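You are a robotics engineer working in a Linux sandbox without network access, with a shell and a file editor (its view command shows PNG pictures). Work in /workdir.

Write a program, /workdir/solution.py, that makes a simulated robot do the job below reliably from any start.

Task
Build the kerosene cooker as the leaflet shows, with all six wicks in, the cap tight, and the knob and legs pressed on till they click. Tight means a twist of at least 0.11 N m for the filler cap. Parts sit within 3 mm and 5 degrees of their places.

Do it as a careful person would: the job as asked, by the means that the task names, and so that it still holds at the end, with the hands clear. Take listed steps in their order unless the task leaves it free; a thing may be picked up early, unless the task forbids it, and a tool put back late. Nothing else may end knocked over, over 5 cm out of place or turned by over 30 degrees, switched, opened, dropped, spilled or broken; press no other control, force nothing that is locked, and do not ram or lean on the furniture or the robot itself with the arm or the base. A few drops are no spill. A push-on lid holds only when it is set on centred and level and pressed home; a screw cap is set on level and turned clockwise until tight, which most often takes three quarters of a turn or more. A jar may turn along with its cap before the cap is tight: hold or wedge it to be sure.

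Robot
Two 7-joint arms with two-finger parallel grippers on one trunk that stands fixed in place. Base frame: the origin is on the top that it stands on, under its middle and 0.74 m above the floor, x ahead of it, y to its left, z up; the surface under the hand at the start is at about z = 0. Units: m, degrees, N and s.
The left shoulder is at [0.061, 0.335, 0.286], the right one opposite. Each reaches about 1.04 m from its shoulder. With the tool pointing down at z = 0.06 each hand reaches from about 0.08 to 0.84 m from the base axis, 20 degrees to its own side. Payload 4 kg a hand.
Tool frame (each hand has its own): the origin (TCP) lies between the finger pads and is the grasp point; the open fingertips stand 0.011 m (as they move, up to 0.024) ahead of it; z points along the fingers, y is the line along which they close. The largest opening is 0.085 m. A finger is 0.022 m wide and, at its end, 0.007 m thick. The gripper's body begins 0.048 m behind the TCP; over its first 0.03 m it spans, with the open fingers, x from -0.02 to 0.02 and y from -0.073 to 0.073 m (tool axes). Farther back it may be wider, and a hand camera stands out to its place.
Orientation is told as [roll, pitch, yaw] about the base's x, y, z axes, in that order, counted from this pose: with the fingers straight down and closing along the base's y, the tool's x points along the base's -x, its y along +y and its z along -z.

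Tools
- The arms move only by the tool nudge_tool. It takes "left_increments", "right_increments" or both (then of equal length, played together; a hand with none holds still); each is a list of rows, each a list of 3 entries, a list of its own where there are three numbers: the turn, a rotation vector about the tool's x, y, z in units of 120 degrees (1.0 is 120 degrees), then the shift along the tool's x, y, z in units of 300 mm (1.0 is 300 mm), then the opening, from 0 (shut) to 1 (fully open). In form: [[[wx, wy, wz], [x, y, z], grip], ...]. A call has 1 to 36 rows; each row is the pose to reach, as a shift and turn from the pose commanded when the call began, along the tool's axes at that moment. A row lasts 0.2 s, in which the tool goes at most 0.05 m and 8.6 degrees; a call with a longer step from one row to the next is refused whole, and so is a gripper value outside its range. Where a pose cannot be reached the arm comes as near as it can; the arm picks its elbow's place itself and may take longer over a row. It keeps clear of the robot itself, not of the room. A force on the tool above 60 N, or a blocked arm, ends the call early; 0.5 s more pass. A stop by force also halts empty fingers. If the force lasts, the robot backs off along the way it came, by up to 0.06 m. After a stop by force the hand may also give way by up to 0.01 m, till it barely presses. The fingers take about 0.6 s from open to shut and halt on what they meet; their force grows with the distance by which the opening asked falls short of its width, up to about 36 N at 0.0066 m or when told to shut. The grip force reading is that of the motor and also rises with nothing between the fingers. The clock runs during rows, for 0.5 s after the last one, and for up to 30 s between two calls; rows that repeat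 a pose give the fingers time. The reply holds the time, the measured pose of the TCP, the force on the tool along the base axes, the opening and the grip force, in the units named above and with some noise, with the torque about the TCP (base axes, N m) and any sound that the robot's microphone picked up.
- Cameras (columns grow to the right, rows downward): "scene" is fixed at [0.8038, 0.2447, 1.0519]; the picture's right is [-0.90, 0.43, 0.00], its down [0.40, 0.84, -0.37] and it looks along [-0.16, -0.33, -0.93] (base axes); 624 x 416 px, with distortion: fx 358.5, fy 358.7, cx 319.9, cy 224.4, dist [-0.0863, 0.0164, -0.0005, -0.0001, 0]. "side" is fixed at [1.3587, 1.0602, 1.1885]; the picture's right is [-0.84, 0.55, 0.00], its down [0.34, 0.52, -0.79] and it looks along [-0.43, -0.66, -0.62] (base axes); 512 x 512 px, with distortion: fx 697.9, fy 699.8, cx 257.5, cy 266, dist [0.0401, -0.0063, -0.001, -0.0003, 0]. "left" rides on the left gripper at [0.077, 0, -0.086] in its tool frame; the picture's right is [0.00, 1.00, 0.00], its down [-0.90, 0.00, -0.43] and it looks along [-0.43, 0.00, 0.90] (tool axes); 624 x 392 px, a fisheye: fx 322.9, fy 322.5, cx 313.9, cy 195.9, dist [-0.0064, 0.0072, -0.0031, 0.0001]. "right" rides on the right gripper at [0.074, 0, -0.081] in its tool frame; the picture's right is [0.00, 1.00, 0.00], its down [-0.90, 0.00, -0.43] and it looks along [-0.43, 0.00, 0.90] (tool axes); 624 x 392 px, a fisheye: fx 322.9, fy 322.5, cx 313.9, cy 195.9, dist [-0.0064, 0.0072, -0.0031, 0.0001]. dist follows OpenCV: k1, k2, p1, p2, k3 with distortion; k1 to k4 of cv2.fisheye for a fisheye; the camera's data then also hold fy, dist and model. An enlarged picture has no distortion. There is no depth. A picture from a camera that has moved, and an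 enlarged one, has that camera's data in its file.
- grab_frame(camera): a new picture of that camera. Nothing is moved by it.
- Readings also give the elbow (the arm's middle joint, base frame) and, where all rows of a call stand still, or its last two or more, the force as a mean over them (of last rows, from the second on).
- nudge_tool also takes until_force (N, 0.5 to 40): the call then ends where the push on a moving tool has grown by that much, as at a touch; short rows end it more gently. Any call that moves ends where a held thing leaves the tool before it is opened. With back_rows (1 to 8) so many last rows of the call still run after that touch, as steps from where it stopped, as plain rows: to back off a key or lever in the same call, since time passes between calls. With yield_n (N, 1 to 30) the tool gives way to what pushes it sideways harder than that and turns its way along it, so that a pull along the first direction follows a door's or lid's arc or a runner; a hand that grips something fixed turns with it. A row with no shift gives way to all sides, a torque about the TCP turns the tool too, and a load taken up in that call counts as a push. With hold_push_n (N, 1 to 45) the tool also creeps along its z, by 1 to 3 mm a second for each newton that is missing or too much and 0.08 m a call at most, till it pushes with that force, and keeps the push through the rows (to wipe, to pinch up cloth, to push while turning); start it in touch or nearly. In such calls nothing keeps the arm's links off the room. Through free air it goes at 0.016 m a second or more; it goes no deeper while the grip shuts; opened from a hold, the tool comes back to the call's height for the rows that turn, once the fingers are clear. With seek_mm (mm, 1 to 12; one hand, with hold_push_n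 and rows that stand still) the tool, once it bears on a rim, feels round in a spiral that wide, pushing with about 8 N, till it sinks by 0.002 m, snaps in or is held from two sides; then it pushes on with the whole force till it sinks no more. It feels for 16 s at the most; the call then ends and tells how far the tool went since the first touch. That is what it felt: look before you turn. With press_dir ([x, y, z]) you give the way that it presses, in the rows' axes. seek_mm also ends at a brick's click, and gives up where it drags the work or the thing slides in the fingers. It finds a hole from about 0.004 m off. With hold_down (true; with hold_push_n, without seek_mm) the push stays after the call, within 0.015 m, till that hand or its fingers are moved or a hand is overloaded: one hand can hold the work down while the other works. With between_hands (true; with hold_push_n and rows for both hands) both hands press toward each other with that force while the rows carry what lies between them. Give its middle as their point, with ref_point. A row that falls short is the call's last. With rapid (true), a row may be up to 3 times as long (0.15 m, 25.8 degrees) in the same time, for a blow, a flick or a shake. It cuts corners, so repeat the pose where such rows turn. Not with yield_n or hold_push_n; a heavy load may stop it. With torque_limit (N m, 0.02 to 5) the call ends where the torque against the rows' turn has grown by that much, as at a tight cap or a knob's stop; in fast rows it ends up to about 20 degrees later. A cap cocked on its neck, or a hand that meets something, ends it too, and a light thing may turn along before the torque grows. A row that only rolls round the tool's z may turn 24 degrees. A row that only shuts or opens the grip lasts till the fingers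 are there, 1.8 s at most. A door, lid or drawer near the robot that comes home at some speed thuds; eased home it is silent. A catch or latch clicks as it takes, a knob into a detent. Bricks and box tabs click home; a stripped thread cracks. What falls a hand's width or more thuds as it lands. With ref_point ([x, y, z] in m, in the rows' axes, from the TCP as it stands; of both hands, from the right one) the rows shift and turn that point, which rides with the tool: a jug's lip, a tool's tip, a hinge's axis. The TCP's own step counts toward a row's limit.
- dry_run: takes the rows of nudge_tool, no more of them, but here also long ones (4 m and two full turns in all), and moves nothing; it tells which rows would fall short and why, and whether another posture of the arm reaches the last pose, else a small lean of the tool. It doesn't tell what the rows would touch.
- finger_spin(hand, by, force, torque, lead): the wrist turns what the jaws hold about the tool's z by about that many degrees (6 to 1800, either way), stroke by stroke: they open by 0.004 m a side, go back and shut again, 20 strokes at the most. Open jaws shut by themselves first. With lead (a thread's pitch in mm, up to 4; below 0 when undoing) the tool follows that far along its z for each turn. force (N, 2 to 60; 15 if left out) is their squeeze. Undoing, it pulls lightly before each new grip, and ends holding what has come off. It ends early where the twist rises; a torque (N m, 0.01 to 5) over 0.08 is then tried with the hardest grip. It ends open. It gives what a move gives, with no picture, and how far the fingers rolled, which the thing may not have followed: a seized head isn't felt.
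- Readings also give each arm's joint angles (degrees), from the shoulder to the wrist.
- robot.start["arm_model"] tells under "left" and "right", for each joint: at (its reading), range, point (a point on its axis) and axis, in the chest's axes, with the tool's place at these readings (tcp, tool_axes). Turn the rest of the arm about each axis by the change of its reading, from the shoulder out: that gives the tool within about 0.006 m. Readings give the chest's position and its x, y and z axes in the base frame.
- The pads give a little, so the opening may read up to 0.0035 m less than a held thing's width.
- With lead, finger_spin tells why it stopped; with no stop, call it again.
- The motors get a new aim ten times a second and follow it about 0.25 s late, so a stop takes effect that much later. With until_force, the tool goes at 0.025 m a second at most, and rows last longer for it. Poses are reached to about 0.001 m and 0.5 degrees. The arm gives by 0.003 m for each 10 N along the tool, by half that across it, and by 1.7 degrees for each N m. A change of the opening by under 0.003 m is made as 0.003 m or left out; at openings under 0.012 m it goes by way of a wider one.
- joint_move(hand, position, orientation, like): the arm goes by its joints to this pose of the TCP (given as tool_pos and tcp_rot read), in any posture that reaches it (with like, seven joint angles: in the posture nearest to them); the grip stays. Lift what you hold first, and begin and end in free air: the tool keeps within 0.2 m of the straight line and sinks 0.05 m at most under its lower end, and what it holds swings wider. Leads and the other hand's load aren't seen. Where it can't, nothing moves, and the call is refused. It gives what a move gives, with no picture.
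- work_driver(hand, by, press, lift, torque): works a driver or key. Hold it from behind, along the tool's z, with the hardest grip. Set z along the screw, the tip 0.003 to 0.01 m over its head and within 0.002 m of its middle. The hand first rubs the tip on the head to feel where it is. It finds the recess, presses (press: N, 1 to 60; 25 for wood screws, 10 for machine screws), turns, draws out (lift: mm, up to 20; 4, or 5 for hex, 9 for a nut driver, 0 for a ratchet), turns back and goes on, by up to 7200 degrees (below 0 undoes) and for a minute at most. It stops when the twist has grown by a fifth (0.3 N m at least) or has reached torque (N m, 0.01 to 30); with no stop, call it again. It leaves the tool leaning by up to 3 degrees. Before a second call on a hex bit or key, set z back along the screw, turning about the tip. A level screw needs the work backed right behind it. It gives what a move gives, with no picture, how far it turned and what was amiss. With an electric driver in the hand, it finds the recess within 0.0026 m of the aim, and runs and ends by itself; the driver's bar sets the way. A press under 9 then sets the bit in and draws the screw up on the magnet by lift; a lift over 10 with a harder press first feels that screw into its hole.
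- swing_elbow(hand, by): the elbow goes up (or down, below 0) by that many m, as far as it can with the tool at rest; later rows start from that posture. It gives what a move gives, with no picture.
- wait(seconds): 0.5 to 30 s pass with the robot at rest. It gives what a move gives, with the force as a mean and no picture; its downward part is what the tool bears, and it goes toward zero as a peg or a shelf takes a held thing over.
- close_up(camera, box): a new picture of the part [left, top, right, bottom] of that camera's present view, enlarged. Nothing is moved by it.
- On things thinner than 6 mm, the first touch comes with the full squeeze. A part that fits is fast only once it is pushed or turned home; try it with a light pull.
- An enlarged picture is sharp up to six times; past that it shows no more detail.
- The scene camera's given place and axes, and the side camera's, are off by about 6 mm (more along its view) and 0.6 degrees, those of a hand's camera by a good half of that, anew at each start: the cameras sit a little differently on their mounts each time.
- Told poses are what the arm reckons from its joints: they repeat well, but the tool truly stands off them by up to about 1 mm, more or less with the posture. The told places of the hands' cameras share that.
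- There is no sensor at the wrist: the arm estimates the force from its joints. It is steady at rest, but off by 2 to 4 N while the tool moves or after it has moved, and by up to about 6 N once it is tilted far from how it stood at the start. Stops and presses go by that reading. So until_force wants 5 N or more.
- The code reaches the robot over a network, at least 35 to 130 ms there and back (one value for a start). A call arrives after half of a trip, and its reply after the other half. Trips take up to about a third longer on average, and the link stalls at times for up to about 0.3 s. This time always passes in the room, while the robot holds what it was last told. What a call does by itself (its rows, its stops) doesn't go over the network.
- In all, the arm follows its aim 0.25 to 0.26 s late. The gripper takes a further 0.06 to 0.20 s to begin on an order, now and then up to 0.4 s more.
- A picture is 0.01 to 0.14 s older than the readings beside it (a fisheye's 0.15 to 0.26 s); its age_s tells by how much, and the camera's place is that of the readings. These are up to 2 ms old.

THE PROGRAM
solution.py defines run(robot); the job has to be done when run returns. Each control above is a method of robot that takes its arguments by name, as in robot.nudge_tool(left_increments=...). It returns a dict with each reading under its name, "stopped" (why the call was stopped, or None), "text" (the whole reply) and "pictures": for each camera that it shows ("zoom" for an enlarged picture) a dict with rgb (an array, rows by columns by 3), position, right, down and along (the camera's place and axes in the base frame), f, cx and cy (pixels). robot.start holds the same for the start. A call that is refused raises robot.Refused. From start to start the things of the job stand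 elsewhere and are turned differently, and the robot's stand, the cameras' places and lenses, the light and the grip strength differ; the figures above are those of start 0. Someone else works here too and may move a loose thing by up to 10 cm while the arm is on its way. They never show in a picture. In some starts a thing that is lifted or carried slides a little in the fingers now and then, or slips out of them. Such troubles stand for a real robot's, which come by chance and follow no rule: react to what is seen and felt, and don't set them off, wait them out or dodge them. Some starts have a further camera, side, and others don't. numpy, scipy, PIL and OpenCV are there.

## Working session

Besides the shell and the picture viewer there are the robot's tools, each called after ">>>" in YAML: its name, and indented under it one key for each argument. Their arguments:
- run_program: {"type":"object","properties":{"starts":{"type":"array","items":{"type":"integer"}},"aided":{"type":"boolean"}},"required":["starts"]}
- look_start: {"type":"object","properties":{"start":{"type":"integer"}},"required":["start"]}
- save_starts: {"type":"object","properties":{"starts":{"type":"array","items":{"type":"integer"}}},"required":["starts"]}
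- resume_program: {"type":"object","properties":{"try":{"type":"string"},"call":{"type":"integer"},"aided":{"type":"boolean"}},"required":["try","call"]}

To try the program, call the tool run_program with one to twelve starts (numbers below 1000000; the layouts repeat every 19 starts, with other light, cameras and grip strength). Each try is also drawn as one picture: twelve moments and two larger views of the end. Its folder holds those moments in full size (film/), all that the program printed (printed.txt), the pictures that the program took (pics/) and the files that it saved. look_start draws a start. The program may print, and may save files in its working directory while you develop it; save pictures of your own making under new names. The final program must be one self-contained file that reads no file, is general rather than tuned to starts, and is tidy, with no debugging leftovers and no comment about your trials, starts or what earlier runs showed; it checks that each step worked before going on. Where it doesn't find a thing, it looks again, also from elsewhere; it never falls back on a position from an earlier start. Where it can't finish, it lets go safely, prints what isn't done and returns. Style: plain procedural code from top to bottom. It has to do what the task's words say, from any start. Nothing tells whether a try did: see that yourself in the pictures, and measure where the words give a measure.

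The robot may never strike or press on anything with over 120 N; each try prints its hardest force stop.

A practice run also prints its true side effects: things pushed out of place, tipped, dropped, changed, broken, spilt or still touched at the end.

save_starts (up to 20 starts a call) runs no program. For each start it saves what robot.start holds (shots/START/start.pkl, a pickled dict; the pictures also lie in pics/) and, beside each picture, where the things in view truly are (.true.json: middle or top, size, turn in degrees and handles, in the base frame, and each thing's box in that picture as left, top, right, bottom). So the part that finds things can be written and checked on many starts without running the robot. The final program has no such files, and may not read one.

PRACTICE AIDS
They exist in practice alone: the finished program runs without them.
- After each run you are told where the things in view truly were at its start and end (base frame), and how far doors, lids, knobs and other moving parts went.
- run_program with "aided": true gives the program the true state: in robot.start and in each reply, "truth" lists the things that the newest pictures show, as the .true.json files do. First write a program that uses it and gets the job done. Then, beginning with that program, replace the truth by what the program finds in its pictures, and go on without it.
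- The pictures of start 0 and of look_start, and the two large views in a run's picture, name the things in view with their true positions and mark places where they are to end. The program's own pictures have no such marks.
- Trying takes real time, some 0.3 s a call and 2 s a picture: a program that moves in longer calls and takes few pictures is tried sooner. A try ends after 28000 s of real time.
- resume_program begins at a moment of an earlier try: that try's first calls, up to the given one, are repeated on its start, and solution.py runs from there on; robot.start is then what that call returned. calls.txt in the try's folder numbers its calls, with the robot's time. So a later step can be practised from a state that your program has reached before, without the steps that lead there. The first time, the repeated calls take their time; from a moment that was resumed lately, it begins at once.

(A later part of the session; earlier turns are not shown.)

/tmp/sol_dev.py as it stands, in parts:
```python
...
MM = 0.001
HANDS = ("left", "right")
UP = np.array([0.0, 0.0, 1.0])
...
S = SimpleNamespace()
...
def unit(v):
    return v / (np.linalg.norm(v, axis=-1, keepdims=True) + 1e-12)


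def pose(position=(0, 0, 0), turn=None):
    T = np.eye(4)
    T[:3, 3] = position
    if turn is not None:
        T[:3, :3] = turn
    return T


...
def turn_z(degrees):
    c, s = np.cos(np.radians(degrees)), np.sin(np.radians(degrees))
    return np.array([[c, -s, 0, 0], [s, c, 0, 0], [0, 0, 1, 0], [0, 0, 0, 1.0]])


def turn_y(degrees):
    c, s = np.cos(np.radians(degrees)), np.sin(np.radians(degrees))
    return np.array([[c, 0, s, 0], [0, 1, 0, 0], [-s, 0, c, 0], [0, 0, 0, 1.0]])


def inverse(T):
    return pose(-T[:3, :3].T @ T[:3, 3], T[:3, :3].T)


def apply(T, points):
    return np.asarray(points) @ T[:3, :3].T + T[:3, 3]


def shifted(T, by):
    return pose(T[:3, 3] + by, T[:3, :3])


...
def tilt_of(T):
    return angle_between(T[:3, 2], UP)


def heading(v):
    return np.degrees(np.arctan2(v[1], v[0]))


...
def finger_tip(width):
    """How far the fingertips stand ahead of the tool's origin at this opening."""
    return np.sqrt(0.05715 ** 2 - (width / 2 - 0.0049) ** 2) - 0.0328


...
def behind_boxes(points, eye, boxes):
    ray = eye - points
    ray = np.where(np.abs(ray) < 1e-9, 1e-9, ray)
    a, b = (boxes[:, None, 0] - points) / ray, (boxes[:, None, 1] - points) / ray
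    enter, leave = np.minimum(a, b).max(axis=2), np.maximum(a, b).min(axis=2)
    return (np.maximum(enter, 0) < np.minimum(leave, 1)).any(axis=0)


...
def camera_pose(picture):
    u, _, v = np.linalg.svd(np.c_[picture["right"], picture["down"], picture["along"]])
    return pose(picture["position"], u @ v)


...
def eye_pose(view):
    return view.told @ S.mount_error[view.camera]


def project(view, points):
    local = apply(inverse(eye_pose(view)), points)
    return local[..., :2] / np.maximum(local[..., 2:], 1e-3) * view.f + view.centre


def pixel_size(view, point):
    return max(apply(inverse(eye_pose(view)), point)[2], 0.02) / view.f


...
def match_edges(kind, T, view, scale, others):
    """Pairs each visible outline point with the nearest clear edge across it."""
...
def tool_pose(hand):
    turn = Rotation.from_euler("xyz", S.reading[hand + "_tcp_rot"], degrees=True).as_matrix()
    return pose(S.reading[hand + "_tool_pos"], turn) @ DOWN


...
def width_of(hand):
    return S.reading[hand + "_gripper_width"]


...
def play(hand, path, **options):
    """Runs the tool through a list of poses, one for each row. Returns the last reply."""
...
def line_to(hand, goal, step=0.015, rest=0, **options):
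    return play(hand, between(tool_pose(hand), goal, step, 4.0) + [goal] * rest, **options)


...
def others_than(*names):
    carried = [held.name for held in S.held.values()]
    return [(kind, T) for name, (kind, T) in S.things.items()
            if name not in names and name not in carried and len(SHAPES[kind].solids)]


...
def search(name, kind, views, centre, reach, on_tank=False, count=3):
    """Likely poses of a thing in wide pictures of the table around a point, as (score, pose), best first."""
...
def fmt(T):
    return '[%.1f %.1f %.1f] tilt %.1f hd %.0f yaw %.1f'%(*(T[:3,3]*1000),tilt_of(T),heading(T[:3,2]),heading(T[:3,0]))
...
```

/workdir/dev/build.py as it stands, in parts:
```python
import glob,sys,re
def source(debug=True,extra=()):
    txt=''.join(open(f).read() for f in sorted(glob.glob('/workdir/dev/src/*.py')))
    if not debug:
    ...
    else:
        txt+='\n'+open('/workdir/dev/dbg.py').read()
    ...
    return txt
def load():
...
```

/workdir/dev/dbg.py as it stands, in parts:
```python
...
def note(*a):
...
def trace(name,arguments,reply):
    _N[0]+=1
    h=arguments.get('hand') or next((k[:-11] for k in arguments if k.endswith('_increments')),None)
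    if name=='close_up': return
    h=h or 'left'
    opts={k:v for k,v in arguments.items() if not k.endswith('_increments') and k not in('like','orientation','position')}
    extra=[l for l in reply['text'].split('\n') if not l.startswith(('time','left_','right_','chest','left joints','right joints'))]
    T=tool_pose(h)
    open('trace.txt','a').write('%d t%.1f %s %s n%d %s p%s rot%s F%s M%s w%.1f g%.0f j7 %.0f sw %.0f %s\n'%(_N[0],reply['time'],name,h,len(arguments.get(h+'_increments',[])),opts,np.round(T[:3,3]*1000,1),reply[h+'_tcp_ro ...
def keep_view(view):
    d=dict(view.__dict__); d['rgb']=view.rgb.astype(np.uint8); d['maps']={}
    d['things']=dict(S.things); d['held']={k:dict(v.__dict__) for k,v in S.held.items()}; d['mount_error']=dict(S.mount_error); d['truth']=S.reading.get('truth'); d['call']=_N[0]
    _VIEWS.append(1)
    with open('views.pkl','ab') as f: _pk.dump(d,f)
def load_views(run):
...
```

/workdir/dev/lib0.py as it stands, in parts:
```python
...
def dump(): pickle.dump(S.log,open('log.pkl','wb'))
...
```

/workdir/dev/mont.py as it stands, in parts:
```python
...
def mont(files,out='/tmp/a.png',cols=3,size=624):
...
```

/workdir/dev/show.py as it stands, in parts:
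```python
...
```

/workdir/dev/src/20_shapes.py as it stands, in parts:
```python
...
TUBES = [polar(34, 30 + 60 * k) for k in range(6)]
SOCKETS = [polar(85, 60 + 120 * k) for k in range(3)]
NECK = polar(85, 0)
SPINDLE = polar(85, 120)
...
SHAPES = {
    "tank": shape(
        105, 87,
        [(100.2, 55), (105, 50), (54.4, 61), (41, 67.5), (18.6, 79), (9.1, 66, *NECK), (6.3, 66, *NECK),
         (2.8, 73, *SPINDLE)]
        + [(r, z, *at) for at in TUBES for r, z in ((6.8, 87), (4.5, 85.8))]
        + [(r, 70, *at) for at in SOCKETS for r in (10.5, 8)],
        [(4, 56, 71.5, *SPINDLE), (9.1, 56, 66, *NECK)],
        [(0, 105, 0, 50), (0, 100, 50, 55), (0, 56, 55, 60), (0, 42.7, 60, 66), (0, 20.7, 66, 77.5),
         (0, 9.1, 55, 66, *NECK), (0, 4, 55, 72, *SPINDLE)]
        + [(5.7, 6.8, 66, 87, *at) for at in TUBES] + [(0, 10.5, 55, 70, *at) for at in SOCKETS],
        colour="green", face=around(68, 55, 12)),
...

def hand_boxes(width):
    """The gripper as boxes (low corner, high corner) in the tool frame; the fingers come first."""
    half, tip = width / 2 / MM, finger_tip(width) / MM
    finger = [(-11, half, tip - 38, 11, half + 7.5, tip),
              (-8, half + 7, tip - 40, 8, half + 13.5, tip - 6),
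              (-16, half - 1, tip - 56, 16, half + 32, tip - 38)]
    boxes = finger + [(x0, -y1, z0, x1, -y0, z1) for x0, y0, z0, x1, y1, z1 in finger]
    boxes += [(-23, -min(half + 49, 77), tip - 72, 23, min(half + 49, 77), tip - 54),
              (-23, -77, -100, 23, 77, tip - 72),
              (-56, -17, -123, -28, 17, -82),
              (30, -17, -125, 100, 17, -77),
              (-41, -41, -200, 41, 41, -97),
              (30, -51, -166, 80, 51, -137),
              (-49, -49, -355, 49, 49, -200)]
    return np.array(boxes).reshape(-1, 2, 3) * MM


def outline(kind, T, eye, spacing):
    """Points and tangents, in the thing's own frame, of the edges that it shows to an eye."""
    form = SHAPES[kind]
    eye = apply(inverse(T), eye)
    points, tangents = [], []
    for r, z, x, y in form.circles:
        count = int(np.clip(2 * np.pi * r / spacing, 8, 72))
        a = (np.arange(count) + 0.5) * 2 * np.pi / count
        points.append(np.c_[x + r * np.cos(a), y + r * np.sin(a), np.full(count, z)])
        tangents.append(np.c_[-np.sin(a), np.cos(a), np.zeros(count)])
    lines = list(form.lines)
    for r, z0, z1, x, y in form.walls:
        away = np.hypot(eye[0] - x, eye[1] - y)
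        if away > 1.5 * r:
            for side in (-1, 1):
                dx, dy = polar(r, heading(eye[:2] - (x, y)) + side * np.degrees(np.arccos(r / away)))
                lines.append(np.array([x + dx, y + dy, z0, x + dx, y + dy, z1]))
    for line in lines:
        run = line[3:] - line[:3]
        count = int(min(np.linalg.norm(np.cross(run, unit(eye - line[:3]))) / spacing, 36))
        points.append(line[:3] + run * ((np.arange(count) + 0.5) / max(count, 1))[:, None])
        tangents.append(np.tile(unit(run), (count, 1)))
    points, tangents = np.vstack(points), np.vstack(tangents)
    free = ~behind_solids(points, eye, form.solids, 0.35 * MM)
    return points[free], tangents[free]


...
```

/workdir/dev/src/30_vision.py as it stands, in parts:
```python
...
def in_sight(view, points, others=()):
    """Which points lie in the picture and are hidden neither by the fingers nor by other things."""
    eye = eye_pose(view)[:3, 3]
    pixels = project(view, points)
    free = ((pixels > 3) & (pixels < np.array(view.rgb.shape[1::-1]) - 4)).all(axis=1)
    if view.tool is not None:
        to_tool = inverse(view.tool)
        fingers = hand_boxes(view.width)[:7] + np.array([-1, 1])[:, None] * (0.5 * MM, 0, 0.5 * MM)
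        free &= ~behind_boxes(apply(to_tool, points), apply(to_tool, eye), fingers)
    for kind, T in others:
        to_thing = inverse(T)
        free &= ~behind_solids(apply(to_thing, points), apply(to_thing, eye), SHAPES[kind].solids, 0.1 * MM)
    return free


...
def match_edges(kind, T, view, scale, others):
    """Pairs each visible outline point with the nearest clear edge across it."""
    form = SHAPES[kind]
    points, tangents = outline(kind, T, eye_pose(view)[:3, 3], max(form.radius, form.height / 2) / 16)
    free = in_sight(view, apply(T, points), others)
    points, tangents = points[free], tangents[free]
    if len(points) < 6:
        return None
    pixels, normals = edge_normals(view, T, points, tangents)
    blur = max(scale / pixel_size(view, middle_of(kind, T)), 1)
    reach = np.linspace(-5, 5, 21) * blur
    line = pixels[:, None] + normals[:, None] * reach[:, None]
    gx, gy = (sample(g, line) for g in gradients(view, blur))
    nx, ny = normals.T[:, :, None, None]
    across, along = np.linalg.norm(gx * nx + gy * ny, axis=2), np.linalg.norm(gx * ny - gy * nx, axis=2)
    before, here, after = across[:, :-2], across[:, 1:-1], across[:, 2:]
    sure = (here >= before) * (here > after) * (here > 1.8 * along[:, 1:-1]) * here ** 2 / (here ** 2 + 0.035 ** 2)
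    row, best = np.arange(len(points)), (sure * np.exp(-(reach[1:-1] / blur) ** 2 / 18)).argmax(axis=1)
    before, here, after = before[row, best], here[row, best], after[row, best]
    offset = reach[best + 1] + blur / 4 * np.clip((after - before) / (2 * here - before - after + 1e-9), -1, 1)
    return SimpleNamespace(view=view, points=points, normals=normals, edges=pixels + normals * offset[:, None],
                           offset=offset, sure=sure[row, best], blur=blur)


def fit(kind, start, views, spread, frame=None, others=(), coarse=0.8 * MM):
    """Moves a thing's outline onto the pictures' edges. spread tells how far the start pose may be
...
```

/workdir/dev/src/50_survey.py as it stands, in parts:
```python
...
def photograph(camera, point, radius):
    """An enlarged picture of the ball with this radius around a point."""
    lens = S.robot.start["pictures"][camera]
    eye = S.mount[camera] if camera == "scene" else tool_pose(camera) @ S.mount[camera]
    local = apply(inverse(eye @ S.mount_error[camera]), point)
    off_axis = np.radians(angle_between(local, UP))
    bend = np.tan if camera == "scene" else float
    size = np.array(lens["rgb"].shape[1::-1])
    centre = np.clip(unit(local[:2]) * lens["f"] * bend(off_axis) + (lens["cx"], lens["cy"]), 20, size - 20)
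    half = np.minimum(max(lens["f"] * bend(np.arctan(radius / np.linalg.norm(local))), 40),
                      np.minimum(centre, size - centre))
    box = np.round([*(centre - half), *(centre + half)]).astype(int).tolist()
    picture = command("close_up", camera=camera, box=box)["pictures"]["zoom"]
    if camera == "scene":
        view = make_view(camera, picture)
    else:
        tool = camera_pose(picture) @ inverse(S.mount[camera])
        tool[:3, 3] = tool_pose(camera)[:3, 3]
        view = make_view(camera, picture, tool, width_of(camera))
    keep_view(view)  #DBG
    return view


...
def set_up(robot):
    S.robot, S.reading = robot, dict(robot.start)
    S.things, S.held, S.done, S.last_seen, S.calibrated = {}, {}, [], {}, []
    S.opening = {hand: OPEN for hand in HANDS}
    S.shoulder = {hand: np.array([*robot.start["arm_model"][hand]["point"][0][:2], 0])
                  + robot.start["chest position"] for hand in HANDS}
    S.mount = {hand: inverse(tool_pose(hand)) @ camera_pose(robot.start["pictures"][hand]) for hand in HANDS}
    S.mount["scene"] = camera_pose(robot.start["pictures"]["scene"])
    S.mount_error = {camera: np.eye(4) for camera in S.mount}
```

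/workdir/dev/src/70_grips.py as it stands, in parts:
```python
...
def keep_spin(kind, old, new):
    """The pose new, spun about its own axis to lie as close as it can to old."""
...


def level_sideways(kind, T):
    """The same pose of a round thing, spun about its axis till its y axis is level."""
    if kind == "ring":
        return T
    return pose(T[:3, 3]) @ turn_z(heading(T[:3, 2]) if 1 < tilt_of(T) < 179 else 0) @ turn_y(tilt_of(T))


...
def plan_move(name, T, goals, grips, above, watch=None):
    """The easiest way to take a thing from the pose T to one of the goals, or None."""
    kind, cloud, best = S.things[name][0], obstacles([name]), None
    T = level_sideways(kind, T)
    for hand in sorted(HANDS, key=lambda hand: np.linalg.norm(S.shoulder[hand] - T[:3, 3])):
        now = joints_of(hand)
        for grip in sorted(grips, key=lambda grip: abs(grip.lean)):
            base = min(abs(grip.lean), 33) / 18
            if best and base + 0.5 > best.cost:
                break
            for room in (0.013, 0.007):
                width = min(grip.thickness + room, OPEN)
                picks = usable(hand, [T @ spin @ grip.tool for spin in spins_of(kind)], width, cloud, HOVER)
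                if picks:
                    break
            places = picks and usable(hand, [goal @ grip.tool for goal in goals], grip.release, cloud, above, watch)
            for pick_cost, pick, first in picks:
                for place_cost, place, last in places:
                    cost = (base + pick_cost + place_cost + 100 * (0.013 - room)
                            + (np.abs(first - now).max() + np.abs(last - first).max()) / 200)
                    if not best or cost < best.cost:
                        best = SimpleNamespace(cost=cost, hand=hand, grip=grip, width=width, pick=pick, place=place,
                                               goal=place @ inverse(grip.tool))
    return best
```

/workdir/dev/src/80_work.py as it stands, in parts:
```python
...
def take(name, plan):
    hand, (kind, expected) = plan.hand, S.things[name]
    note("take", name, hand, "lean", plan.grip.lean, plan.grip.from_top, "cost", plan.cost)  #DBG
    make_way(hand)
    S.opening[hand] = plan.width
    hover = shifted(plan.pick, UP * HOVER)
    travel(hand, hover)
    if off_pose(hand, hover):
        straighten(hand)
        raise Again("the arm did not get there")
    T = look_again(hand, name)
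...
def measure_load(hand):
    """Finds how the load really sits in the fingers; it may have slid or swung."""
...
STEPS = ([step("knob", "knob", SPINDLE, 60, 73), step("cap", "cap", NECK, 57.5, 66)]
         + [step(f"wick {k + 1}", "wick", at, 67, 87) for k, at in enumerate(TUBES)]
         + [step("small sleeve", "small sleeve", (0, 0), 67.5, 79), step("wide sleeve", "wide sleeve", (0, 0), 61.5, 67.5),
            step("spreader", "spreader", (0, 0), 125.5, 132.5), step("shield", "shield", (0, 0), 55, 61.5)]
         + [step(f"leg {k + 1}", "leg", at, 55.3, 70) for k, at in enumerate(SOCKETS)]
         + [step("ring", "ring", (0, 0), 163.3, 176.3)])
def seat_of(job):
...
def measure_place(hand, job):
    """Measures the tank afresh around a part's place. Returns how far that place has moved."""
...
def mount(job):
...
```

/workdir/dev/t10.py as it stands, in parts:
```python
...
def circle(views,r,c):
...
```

```bash
cd /workdir/dev; python3 - <<'E'
import re
p='src/50_survey.py'; s=open(p).read()
s=s.replace('''    lens = S.robot.start["pictures"][camera]
''','''    lens = S.lens[camera]
''')
s=s.replace('''    S.mount = {hand: inverse(tool_pose(hand)) @ camera_pose(robot.start["pictures"][hand]) for hand in HANDS}
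    S.mount["scene"] = camera_pose(robot.start["pictures"]["scene"])
''','''    S.lens = robot.start["pictures"]
    S.mount = {hand: inverse(tool_pose(hand)) @ camera_pose(S.lens[hand]) for hand in HANDS}
    S.mount["scene"] = camera_pose(S.lens["scene"])
''')
open(p,'w').write(s)
p='src/70_grips.py'; s=open(p).read()
s=s.replace('''                                               goal=place @ inverse(grip.tool))''','''                                               start=pick @ inverse(grip.tool), goal=place @ inverse(grip.tool))''')
s=s.replace('''    return pose(T[:3, 3]) @ turn_z(heading(T[:3, 2]) if 1 < tilt_of(T) < 179 else 0) @ turn_y(tilt_of(T))''','''    return pose(T[:3, 3]) @ turn_z(heading(T[:3, 2])) @ turn_y(tilt_of(T))''')
open(p,'w').write(s)
p='src/80_work.py'; s=open(p).read()
s=s.replace('''    hand, (kind, expected) = plan.hand, S.things[name]
''','''    hand, kind, expected = plan.hand, S.things[name][0], plan.start
    S.things[name] = (kind, expected)
''')
open(p,'w').write(s)
s=open('dbg.py').read()
s=s.replace("""    _VIEWS.append(1)
""","""    _VIEWS.append(1)
""")
s=s.replace("""    _N[0]+=1
""","""    _N[0]+=1
    with open('state.pkl','ab') as f: _pk.dump((_N[0]-1,_pk.dumps({k:v for k,v in S.__dict__.items() if k not in('robot','reading') and (k!='lens' or _N[0]==1 or _FIRST[0])})),f)
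    _FIRST[0]=False
""")
s=s.replace("_LOG=[]","_LOG=[]; _FIRST=[True]")
s+='''
def restore(robot,run,call):
    """state as it was when call+1 was made"""
    S.robot,S.reading=robot,dict(robot.start); _N[0]=call
    import os
    if os.path.exists('/workdir/runs/'+run+'/state.pkl'):
        with open('/workdir/runs/'+run+'/state.pkl','rb') as f:
            while True:
                try: n,d=_pk.load(f)
                except EOFError: break
                if n>call: break
                S.__dict__.update(_pk.loads(d))
    else:
        st=_pk.load(open('/workdir/shots/%s/start.pkl'%run.split('start')[1],'rb'))
        set_up(SimpleNamespace(start=st)); S.robot,S.reading=robot,dict(robot.start)
        v=[v for v in load_views('/workdir/runs/'+run) if v.call<=call][-1]
        S.things=v.things; S.held={k:SimpleNamespace(**h) for k,h in v.held.items()}; S.mount_error=v.mount_error
        S.opening={h:0 if h in S.held else width_of(h) for h in HANDS}
'''
open('dbg.py','w').write(s)
E
cat > e7.py <<'E'
def run(robot):
    restore(robot,'011_start2',80)
    S.done=['knob']
    hand='left'; job=STEPS[1]; held=S.held[hand]
    measure_load(hand)
    for (dx,dy,f) in ((0,0,5),(1.5,0,5),(0,-1.5,5),(-1.5,1,8),(0,2,3),(2,0,12)):
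        goal=keep_spin('cap',tool_pose(hand)@held.pose,seat_of(job))
        goal=shifted(goal,np.array([dx,dy,0])*MM)
        line_to(hand,shifted(goal,UP*0.016)@inverse(held.pose),0.005)
        line_to(hand,shifted(goal,UP*0.0105)@inverse(held.pose),0.003,rest=1)
        t=S.reading['time']
        r=play(hand,[tool_pose(hand)]*2,hold_push_n=f,seek_mm=4)
        note('seek',dx,dy,f,r['time']-t,np.round((tool_pose(hand)@held.pose-seat_of(job))[:3,3]/MM,1),r[hand+'_wrist_force'],[l for l in r['text'].split('\n') if not l.startswith(('time','left_','right_','chest','left joints','right joints'))])
        measure_load(hand)
        note('cap',np.round((tool_pose(hand)@held.pose-seat_of(job))[:3,3]/MM,1),tilt_of(tool_pose(hand)@held.pose))
        r=line_to(hand,shifted(tool_pose(hand),UP*0.02),0.002,until_force=12)
        note('lift',r['stopped'],r[hand+'_wrist_force'])
        measure_place(hand,job)
        measure_load(hand)
E
python3 build.py e7.py
```

```text
(no output)
```

>>> resume_program:
  try: "011_start2"
  call: 80
  aided: true

```text
start 2: the program ran to its end; ended at 247 s after 43 calls; force stops 0; side effects: wick cap is still touched; picture: runs/012_start2/film.png
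truly, at the start (base frame, m): cooker tank middle [0.506, -0.003, 0.044], turned 93.0 degrees; wick middle [0.663, 0.175, 0.029], turned 91.0 degrees; wick middle [0.662, 0.215, 0.029], turned 91.0 degrees; wick middle [0.661, 0.255, 0.029], turned 91.0 degrees; wick middle [0.66, 0.295, 0.029], turned 91.0 degrees; wick middle [0.659, 0.335, 0.029], turned 91.0 degrees; wick middle [0.658, 0.375, 0.029], turned 91.0 degrees; small flame sleeve middle [0.699, -0.454, 0.038], turned -45.0 degrees; wide flame sleeve middle [0.557, -0.189, 0.047], turned 83.0 degrees; heat shield middle [0.534, -0.397, 0.059], turned -89.0 degrees; flame spreader middle [0.65, -0.359, 0.022], turned 64.0 degrees; pan ring middle [0.507, 0.251, 0.023], turned 91.0 degrees; filler cap middle [0.399, -0.262, 0.014], turned -132.0 degrees; wick knob middle [0.474, 0.435, 0.011], turned 0.0 degrees; cooker leg middle [0.438, -0.377, 0.07], turned 89.0 degrees; cooker leg middle [0.439, -0.307, 0.07], turned 89.0 degrees
truly, at the end (base frame, m): cooker tank middle [0.505, 0.0, 0.044], turned 94.0 degrees; wick middle [0.663, 0.175, 0.029], turned 91.0 degrees; wick middle [0.662, 0.215, 0.029], turned 91.0 degrees; wick middle [0.661, 0.255, 0.029], turned 91.0 degrees; wick middle [0.66, 0.295, 0.029], turned 91.0 degrees; wick middle [0.659, 0.335, 0.029], turned 91.0 degrees; wick middle [0.658, 0.375, 0.029], turned 91.0 degrees; small flame sleeve middle [0.699, -0.454, 0.038], turned -45.0 degrees; wide flame sleeve middle [0.557, -0.189, 0.047], turned 83.0 degrees; heat shield middle [0.534, -0.397, 0.059], turned -89.0 degrees; flame spreader middle [0.65, -0.359, 0.022], turned 64.0 degrees; pan ring middle [0.507, 0.251, 0.023], turned 91.0 degrees; filler cap middle [0.589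, 0.007, 0.09], turned -87.0 degrees; wick knob middle [0.457, 0.07, 0.07], turned 150.0 degrees; cooker leg middle [0.438, -0.377, 0.07], turned 89.0 degrees; cooker leg middle [0.439, -0.307, 0.07], turned 89.0 degrees
```

```bash
cd /workdir; cut -c1-520 runs/012_start2/notes.txt
```

```text
[81 t177 r206 v0] load 0.688 [ 0.9 -0.2  0.3] 0.86 loose 0.701 [ 0.9 -0.2  0.4] 1.141
[84 t185 r221 v0] seek 0 0 5 4.2 [-1.3  2.   3.6] [2.7, -0.7, 1.0] ['the left tool went since the first touch: [-0.0021, 0.0014, -0.006]', 'stopped in row 2 (left hand): it sank and bears again, or is held from two sides; the commanded pose is now the measured one']
[85 t185 r223 v1] load 0.783 [ 0.1 -0.  -0.1] 0.254 loose 0.785 [ 0.1  0.  -0.1] 0.308
[85 t185 r223 v1] cap [-1.3  2.   3.6] 0.294
[86 t188 r229 v1] lift None [0.9, -0.5, -0.9]
[87 t188 r231 v2] tank 0.662 [504.7 -2.2 0.1] tilt 0.0 hd -106 yaw 1.3 [-0.5  0.2 -0.2]
[88 t188 r233 v3] load 0.73 [-0.1  0.   0.1] 0.134 loose 0.73 [-0.1  0.   0.1] 0.152
[91 t198 r257 v3] seek 1.5 0 5 6.7 [-0.7  3.   3.6] [0.6, -1.3, 1.2] ['the left tool went since the first touch: [-0.0025, 0.0033, -0.0061]', 'stopped in row 2 (left hand): it sank and bears again, or is held from two sides; the commanded pose is now the measured one']
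[92 t198 r259 v4] load 0.772 [ 0.  -0.  -0.2] 0.529 loose 0.767 [ 0.  -0.  -0.1] 0.512
[92 t198 r259 v4] cap [-0.6  3.   3.7] 0.281
[93 t201 r266 v4] lift None [1.3, -0.5, -0.5]
[94 t201 r269 v5] tank 0.661 [505.1 -1.7 0.2] tilt 0.0 hd -90 yaw 1.8 [0.3 0.5 0.1]
[95 t201 r272 v6] load 0.74 [-0.1  0.   0.1] 0.141 loose 0.74 [-0.1  0.   0.1] 0.184
[98 t211 r296 v6] seek 0 -1.5 5 6.8 [-1.   4.   3.9] [1.6, -1.5, 2.0] ['the left tool went since the first touch: [-0.0014, 0.0055, -0.006]', 'stopped in row 2 (left hand): it sank and bears again, or is held from two sides; the commanded pose is now the measured one']
[99 t211 r298 v7] load 0.745 [ 0.   0.  -0.1] 0.622 loose 0.745 [ 0.  -0.  -0.1] 0.645
[99 t211 r298 v7] cap [-1.   4.   3.9] 0.232
[100 t214 r305 v7] lift None [0.5, -0.6, -0.8]
[101 t214 r307 v8] tank 0.662 [504.9 -0.6 0.3] tilt 0.0 hd -98 yaw 2.4 [-0.2  1.1  0.1]
[102 t214 r310 v9] load 0.746 [-0. -0.  0.] 0.034 loose 0.752 [-0.  0.  0.] 0.037
[105 t220 r324 v9] seek -1.5 1 8 3.5 [-1.2  2.2  3.4] [1.7, -1.3, 1.5] ['the left tool went since the first touch: [0.0004, 0.0015, -0.006]', 'stopped in row 2 (left hand): it sank and bears again, or is held from two sides; the commanded pose is now the measured one']
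[106 t220 r326 v10] load 0.744 [ 0.1  0.  -0.1] 0.195 loose 0.745 [ 0.1  0.  -0.1] 0.215
[106 t220 r326 v10] cap [-1.2  2.2  3.5] 0.277
[107 t224 r334 v10] lift None [1.0, -0.2, -0.5]
[108 t224 r336 v11] tank 0.647 [504.6 -0.4 0.0] tilt 0.0 hd -129 yaw 2.5 [-0.3  0.2 -0.3]
[109 t224 r338 v12] load 0.727 [-0.  0.  0.] 0.106 loose 0.729 [-0.1  0.   0. ] 0.162
[112 t230 r352 v12] seek 0 2 3 3.3 [-0.5  1.4  4.1] [-0.1, -0.1, 0.2] ['the left tool went since the first touch: [-0.0003, 0.0002, -0.0053]', 'stopped in row 2 (left hand): it sank and bears again, or is held from two sides; the commanded pose is now the measured one']
[113 t230 r354 v13] load 0.754 [ 0.1 -0.  -0.1] 0.52 loose 0.755 [ 0.1 -0.  -0.1] 0.547
[113 t230 r354 v13] cap [-0.5  1.5  4.1] 0.38
[114 t233 r361 v13] lift None [0.3, -0.2, -0.6]
[115 t233 r363 v14] tank 0.662 [504.7 -0.8 0.1] tilt 0.0 hd -61 yaw 2.6 [ 0.  -0.4  0.1]
[116 t233 r365 v15] load 0.718 [-0.1  0.   0.1] 0.136 loose 0.717 [-0.1  0.   0.1] 0.131
[119 t244 r389 v15] seek 2 0 12 7.3 [-0.6  3.2  3.9] [0.9, -1.1, 1.0] ['the left tool went since the first touch: [-0.0033, 0.0038, -0.006]', 'stopped in row 2 (left hand): it sank and bears again, or is held from two sides; the commanded pose is now the measured one']
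[120 t244 r392 v16] load 0.762 [-0.1  0.  -0.1] 0.236 loose 0.763 [-0.1  0.  -0.1] 0.242
[120 t244 r392 v16] cap [-0.6  3.1  4. ] 0.299
[121 t247 r399 v16] lift None [1.1, 0.1, -1.4]
[122 t247 r401 v17] tank 0.676 [504.6 0.1 0.9] tilt 0.0 hd -91 yaw 3.0 [-0.1  0.9  0.8]
[123 t247 r403 v18] load 0.751 [-0.  -0.1  0. ] 0.138 loose 0.751 [-0.  -0.1  0. ] 0.162
```

```bash
cd /workdir/dev; cat > t16.py <<'E'
import build,sys; M=build.load(); globals().update(M.__dict__)
from mont import mont
V=load_views('/workdir/runs/'+sys.argv[1]); ims=[]
for i in map(int,sys.argv[2:]):
    v=V[i]; S.mount_error=v.mount_error; S.things=v.things; S.held={k:SimpleNamespace(**h) for k,h in v.held.items()}
    held=S.held.get(v.camera); tank=V[i+1].things['tank'][1]
    hiding = others_than("tank") + ([(held.kind, v.tool @ held.pose)] if held else [])
    m=match_edges('tank',tank,v,0.15*MM,hiding)
    im=cv2.resize(np.clip(v.rgb[...,::-1]*1.5,0,255).astype(np.uint8),None,fx=1.3,fy=1.3,interpolation=cv2.INTER_CUBIC)
    P=project(v,apply(tank,m.points))
    for p,e,s in zip(P,m.edges,m.sure):
        cv2.circle(im,tuple(np.int32(((p+.5)*1.3-.5)*16)),24,(255,0,255),-1,cv2.LINE_AA,4)
        if s>.3: cv2.line(im,tuple(np.int32(((p+.5)*1.3-.5)*16)),tuple(np.int32(((e+.5)*1.3-.5)*16)),(0,255,255),1,cv2.LINE_AA,4)
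    ims.append(im); print(i,fmt(tank),len(P),pixel_size(v,apply(tank,UP*.065)))
mont(ims,cols=2,size=811)
E
python3 t16.py 011_start2 24 16
```

```text
24 [505.3 -2.4 0.3] tilt 0.0 hd 0 yaw 1.4 83 0.0003075521959678502
16 [505.7 -2.8 0.5] tilt 0.0 hd 0 yaw 2.2 67 0.0003125993304567232
```

View /tmp/a.png

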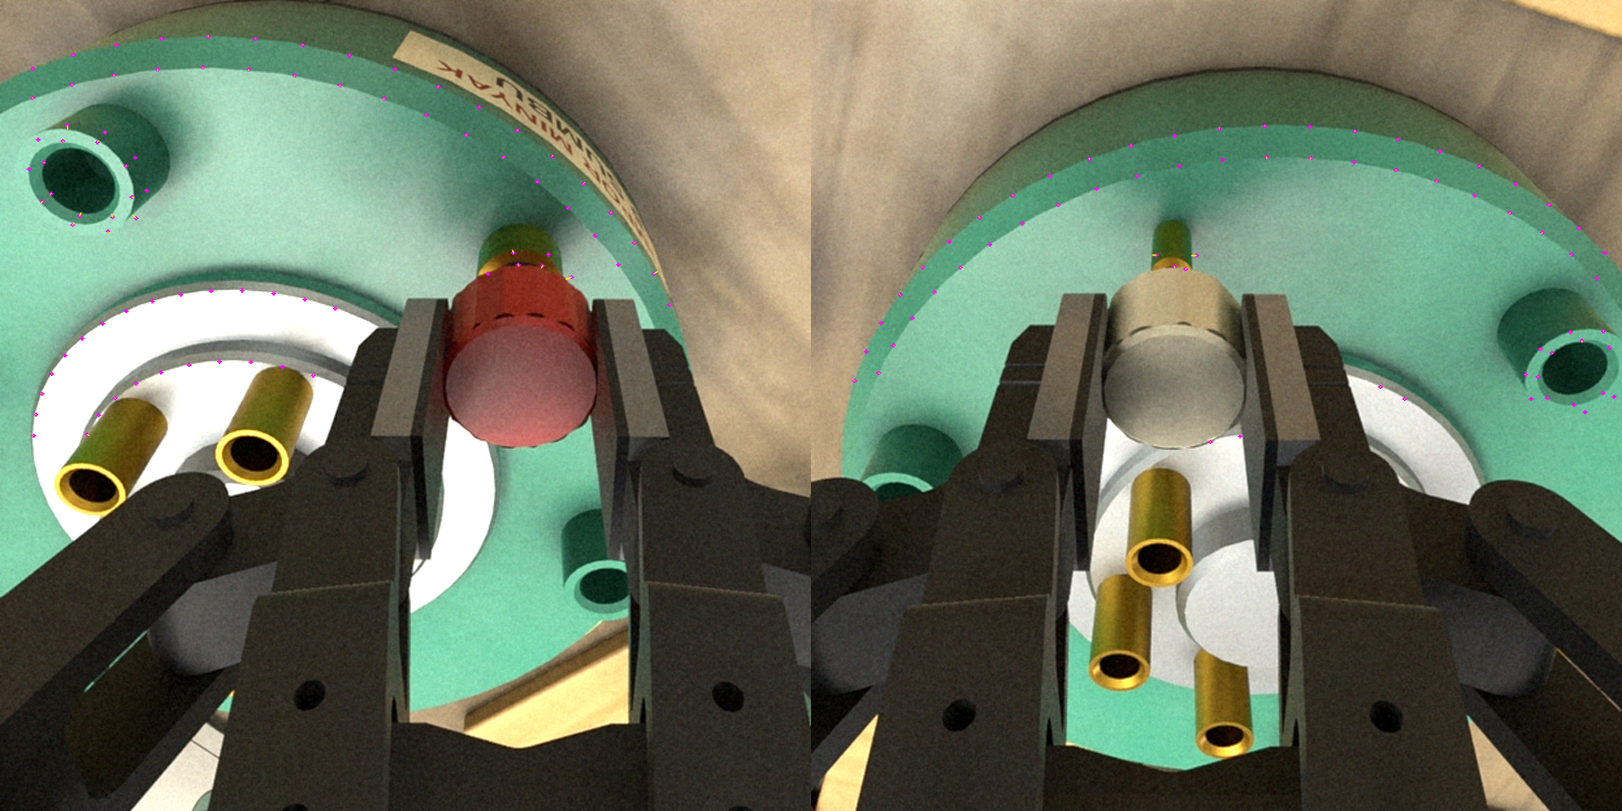

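```bash
cd /workdir/dev; cat > t17.py <<'E'
import build,sys; M=build.load(); globals().update(M.__dict__)
from mont import mont
V=load_views('/workdir/runs/011_start12'); ims=[]
def mask_boxes(width):
    half, tip = width / 2 / MM, finger_tip(width) / MM
    finger = [(-11.3, half, tip - 38, 11.3, half + 7.5, tip+0.5),
              (-8, half + 7, tip - 40, 8, half + 13.5, tip - 6),
              (-15, half + 1, tip - 50, 15, half + 17, tip - 37),
              (-8, half + 15, tip - 58, 8, half + 32, tip - 42),
              (-20, min(half,10)+1, -60, 20, half + 17, tip - 50),
              (-8, half + 30, tip - 72, 8, half + 49, tip - 52)]
    boxes = finger + [(x0, -y1, z0, x1, -y0, z1) for x0, y0, z0, x1, y1, z1 in finger]+[(-20,-70,-100,20,70,-49)]
    return np.array(boxes).reshape(-1, 2, 3) * MM
for i in map(int,sys.argv[1:]):
    v=V[i]; S.mount_error=v.mount_error
    e=eye_pose(v); u,w=np.meshgrid(np.arange(0,624,2),np.arange(0,624,2))
    P=apply(e,np.c_[(u.ravel()-v.centre[0])/v.f,(w.ravel()-v.centre[1])/v.f,np.ones(u.size)]*0.5)
    to=inverse(v.tool)
    m=behind_boxes(apply(to,P),apply(to,e[:3,3]),mask_boxes(v.width)).reshape(u.shape).astype(np.uint8)
    im=np.clip(v.rgb[...,::-1]*1.3,0,255).astype(np.uint8).copy()
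    for c in cv2.findContours(m,cv2.RETR_LIST,cv2.CHAIN_APPROX_NONE)[0]: cv2.polylines(im,[c*2],True,(255,0,255),1)
    ims.append(im); print(i,v.width)
mont(ims,cols=3,size=540)
E
python3 t17.py 14 22 54 58 84 56
```

```text
14 0.0228
22 0.0076
54 0.0484
58 0.004
84 0.0128
56 0.0556
```

View /tmp/a.png

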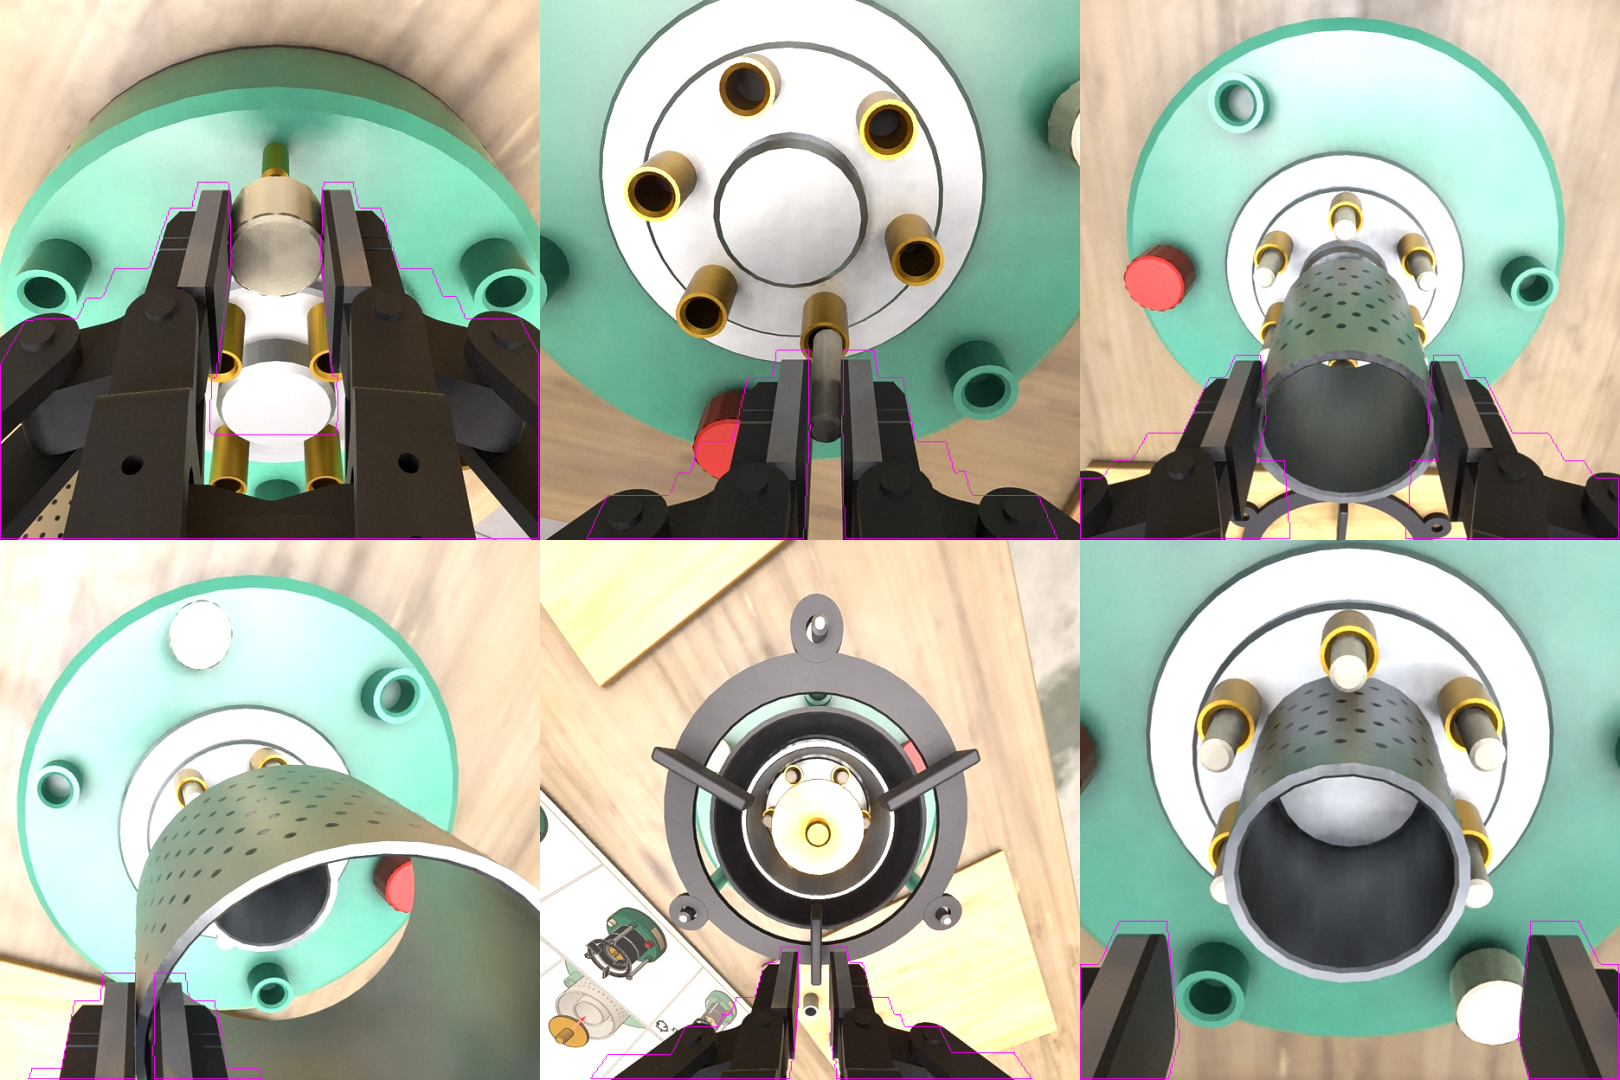

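```bash
cd /workdir/dev; python3 - <<'E'
p='src/20_shapes.py'; s=open(p).read()
s=s.replace('''def outline(kind, T, eye, spacing):''','''def finger_screen(width):
    """The boxes, in the tool frame, that hide things from the hand's own camera."""
    half, tip = width / 2 / MM, finger_tip(width) / MM
    finger = [(-11.3, half, tip - 38, 11.3, half + 7.5, tip), (-8, half + 7, tip - 40, 8, half + 13.5, tip - 6),
              (-15, half + 1, tip - 50, 15, half + 17, tip - 38), (-8, half + 15, -70, 8, half + 32, tip - 44),
              (-20, min(half, 25), -70, 20, half + 17, tip - 50), (-8, half + 30, -70, 8, half + 49, tip - 54),
              (-20, 0, -100, 20, 70, -54)]
    return with_mirror_images(finger).reshape(-1, 2, 3) * MM


def outline(kind, T, eye, spacing):''')
s=s.replace('''    boxes = finger + [(x0, -y1, z0, x1, -y0, z1) for x0, y0, z0, x1, y1, z1 in finger]
    boxes += [(-23, -min''','''    body = [(-23, -min''')
s=s.replace('''              (-23, -77, -100, 23, 77, tip - 72),
              (-56, -17, -123, -28, 17, -82),
              (30, -17, -125, 100, 17, -77),
              (-41, -41, -200, 41, 41, -97),
              (30, -51, -166, 80, 51, -137),
              (-49, -49, -355, 49, 49, -200)]
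    return np.array(boxes).reshape(-1, 2, 3) * MM
''','''            (-23, -77, -100, 23, 77, tip - 72),
            (-56, -17, -123, -28, 17, -82),
            (30, -17, -125, 100, 17, -77),
            (-41, -41, -200, 41, 41, -97),
            (30, -51, -166, 80, 51, -137),
            (-49, -49, -355, 49, 49, -200)]
    return np.vstack([with_mirror_images(finger), body]).reshape(-1, 2, 3) * MM
''')
s=s.replace('''def hand_boxes(width):
    """The gripper as boxes (low corner, high corner) in the tool frame; the fingers come first."""''','''def with_mirror_images(boxes):
    return np.array(boxes + [(x0, -y1, z0, x1, -y0, z1) for x0, y0, z0, x1, y1, z1 in boxes])


def hand_boxes(width):
    """The gripper as boxes (low corner, high corner) in the tool frame."""''')
s=s.replace("count = int(np.clip(2 * np.pi * r / spacing, 8, 72))","count = int(np.clip(2 * np.pi * r / spacing, fewest, 72))")
s=s.replace("def outline(kind, T, eye, spacing):","def outline(kind, T, eye, spacing, fewest=8):")
open(p,'w').write(s)
p='src/30_vision.py'; s=open(p).read()
s=s.replace('''        fingers = hand_boxes(view.width)[:7] + np.array([-1, 1])[:, None] * (0.5 * MM, 0, 0.5 * MM)
        free &= ~behind_boxes(apply(to_tool, points), apply(to_tool, eye), fingers)
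''','''        free &= ~behind_boxes(apply(to_tool, points), apply(to_tool, eye), finger_screen(view.width))
''')
s=s.replace("max(form.radius, form.height / 2) / 16)","max(form.radius, form.height / 2) / 16, 20)")
open(p,'w').write(s)
E
cat > t18.py <<'E'
import build,sys,re; M=build.load(); globals().update(M.__dict__)
form=SHAPES['tank']; C0=form.circles.copy(); form.walls=form.walls[:0]
key=[tuple(np.round(np.r_[c[:2],np.hypot(*c[2:])]/MM,1)) for c in C0]; groups=sorted(set(key)); print(groups)
items=[]
for run in ('011_start12','011_start2','011_start3','011_start0'):
    V=load_views('/workdir/runs/'+run)
    idx=[int(re.search(r' v(\d+)\]',l).group(1)) for l in open('/workdir/runs/'+run+'/notes.txt') if '] tank ' in l]
    for i in idx[:22]:
        v=V[i]; n=V[min(i+1,len(V)-1)]
        if run=='011_start3' and i>25: continue
        items.append((v,n,V[-1].mount_error if run!='011_start3' else V[14].mount_error, V[13].things['tank'][1] if i<13 else n.things['tank'][1]))
print(len(items))
d=np.zeros((len(groups),2)); poses=[it[3] for it in items]
for it in range(3):
    rows=[];H=np.zeros((2*len(groups),)*2);b=np.zeros(2*len(groups));cnt=np.zeros(len(groups));sure=np.zeros(len(groups))
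    for k,(v,n,me,T0) in enumerate(items):
        S.mount_error=me; S.things={kk:vv for kk,vv in v.things.items() if 'board' not in kk}; S.held={kk:SimpleNamespace(**h) for kk,h in v.held.items()}
        held=S.held.get(v.camera); hiding=others_than('tank')+([(held.kind,v.tool@held.pose)] if held else [])
        C=C0.copy(); C[:,:2]+=d[[groups.index(q) for q in key]]; form.circles=C
        T,sh=fit('tank',poses[k],[v],(1.5,1.5,.5,.1,.1,1),others=hiding,coarse=1.2*MM); poses[k]=T
        A=[];r=[];w=[]
        for j,c in enumerate(C):
            form.circles=C[j:j+1]; 
            pts,tg=outline('tank',T,eye_pose(v)[:3,3],105*MM/16,20)
            if not len(pts): continue
            m=match_edges('tank',T,v,.3*MM,hiding)
            if not m: continue
            m2=match_edges('tank',T,v,.15*MM,hiding); m=m2 if it else m
            P=apply(T,m.points); rad=unit((m.points-np.r_[c[2:],0])*(1,1,0))@T[:3,:3].T
            def J(dv): return ((project(v,P+dv*1e-4)-project(v,P))*m.normals).sum(1)/.1
            a=np.zeros((len(P),6+2*len(groups))); g=groups.index(key[j])
            for ax in range(3):
                a[:,ax]=J(np.eye(3)[ax]); a[:,3+ax]=J(np.cross(np.eye(3)[ax],P-apply(T,UP*.065))/.1)
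            a[:,6+2*g]=J(rad); a[:,7+2*g]=J(UP)
            A.append(a); r.append(m.offset); w.append(m.sure/(1+(m.offset/(2*m.blur))**2)**2); cnt[g]+=len(P); sure[g]+=w[-1].sum()
        A=np.vstack(A);r=np.concatenate(r);w=np.concatenate(w)*.3
        N=A.T*w@A; y=A.T*w@r; N[:6,:6]+=np.diag([.5,.5,4,30,30,.5]); 
        off=(T-T0)[2,3]/MM; y[2]-=4*(T[2,3]/MM)
        Ni=np.linalg.inv(N[:6,:6]); H+=N[6:,6:]-N[6:,:6]@Ni@N[:6,6:]; b+=y[6:]-N[6:,:6]@Ni@y[:6]
    dd=np.linalg.solve(H+np.eye(len(H))*2,b-2*d.ravel()/MM).reshape(-1,2); d+=dd*MM
    print('iter',it)
for g,q,c,s in zip(groups,d,cnt,sure): print(g,np.round(np.array(g[:2])+q/MM,2),int(c),round(s/max(c,1),2))
E
time python3 t18.py
```

```text
[(2.8, 73.0, 85.0), (4.5, 85.8, 34.0), (6.3, 66.0, 85.0), (6.8, 87.0, 34.0), (8.0, 70.0, 85.0), (9.1, 66.0, 85.0), (10.5, 70.0, 85.0), (18.6, 79.0, 0.0), (41.0, 67.5, 0.0), (54.4, 61.0, 0.0), (100.2, 55.0, 0.0), (105.0, 50.0, 0.0)]
61
iter 0
iter 1
iter 2
(2.8, 73.0, 85.0) [ 2.8  73.33] 650 0.96
(4.5, 85.8, 34.0) [ 4.7  85.48] 5134 0.55
(6.3, 66.0, 85.0) [ 6.28 65.28] 682 0.68
(6.8, 87.0, 34.0) [ 6.69 86.88] 5229 0.51
(8.0, 70.0, 85.0) [ 7.95 71.29] 2755 0.86
(9.1, 66.0, 85.0) [ 9.13 65.1 ] 718 0.75
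(10.5, 70.0, 85.0) [10.48 71.21] 2713 0.72
(18.6, 79.0, 0.0) [18.49 79.08] 845 0.94
(41.0, 67.5, 0.0) [40.92 66.91] 1360 0.9
(54.4, 61.0, 0.0) [54.58 60.98] 2494 0.97
(100.2, 55.0, 0.0) [100.05  55.12] 2891 0.86
(105.0, 50.0, 0.0) [105.01  49.99] 2892 0.87
real	0m42.975s
user	0m40.427s
sys	0m2.712s
```

```bash
cd /workdir/dev; python3 - <<'E'
p='src/20_shapes.py'; s=open(p).read()
s=s.replace('''[(100.2, 55), (105, 50), (54.4, 61), (41, 67.5), (18.6, 79), (9.1, 66, *NECK), (6.3, 66, *NECK),
         (2.8, 73, *SPINDLE)]
        + [(r, z, *at) for at in TUBES for r, z in ((6.8, 87), (4.5, 85.8))]
        + [(r, 70, *at) for at in SOCKETS for r in (10.5, 8)],
        [(4, 56, 71.5, *SPINDLE), (9.1, 56, 66, *NECK)],''','''[(100, 55), (105, 50), (54.6, 61), (41, 67), (18.5, 79), (9.1, 65, *NECK), (6.3, 65, *NECK),
         (2.8, 73.2, *SPINDLE)]
        + [(r, z, *at) for at in TUBES for r, z in ((6.8, 87), (4.6, 85.6))]
        + [(r, 71.1, *at) for at in SOCKETS for r in (10.5, 8)],
        [(4, 56, 71.5, *SPINDLE), (9.1, 56, 65, *NECK)],''')
s=s.replace("(0, 9.1, 55, 66, *NECK), (0, 4","(0, 9.1, 55, 65, *NECK), (0, 4").replace("[(0, 10.5, 55, 70, *at) for at in SOCKETS]","[(0, 10.5, 55, 71, *at) for at in SOCKETS]")
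open(p,'w').write(s)
E
python3 - <<'E'
import build; M=build.load(); globals().update(M.__dict__)
V=load_views('/workdir/runs/011_start12')
for i in (21,23,24,25,83,84,16,64): print(i,[(t['name'],t['centre'],t['foot_top_z'],t.get('size')) for t in V[i].truth if ('wick'==t['name'] and t['centre'][2]>.04 and i<30) or (t['name'] in('pan ring',) and i>80) or (i==16 and 'knob' in t['name']) or (i==64 and 'spreader' in t['name'])])
E
python3 show.py 011_start12 4 400 21n 23n 24n 25n 21r 23r 24r 25r
```

```text
21 []
23 [('wick', [0.53, -0.005, 0.106], [0.086, 0.126], [0.008, 0.008, 0.04])]
24 [('wick', [0.53, -0.006, 0.087], [0.067, 0.107], [0.008, 0.008, 0.04])]
25 [('wick', [0.53, -0.006, 0.087], [0.067, 0.107], [0.008, 0.008, 0.04])]
83 [('pan ring', [0.507, -0.032, 0.208], [0.193, 0.222], [0.169, 0.174, 0.027])]
84 [('pan ring', [0.507, -0.031, 0.177], [0.163, 0.19], [0.169, 0.174, 0.027])]
16 [('wick knob', [0.457, 0.049, 0.07], [0.061, 0.079], [0.023, 0.023, 0.018])]
64 [('flame spreader', [0.502, -0.024, 0.138], [0.125, 0.151], [0.058, 0.058, 0.026])]
```

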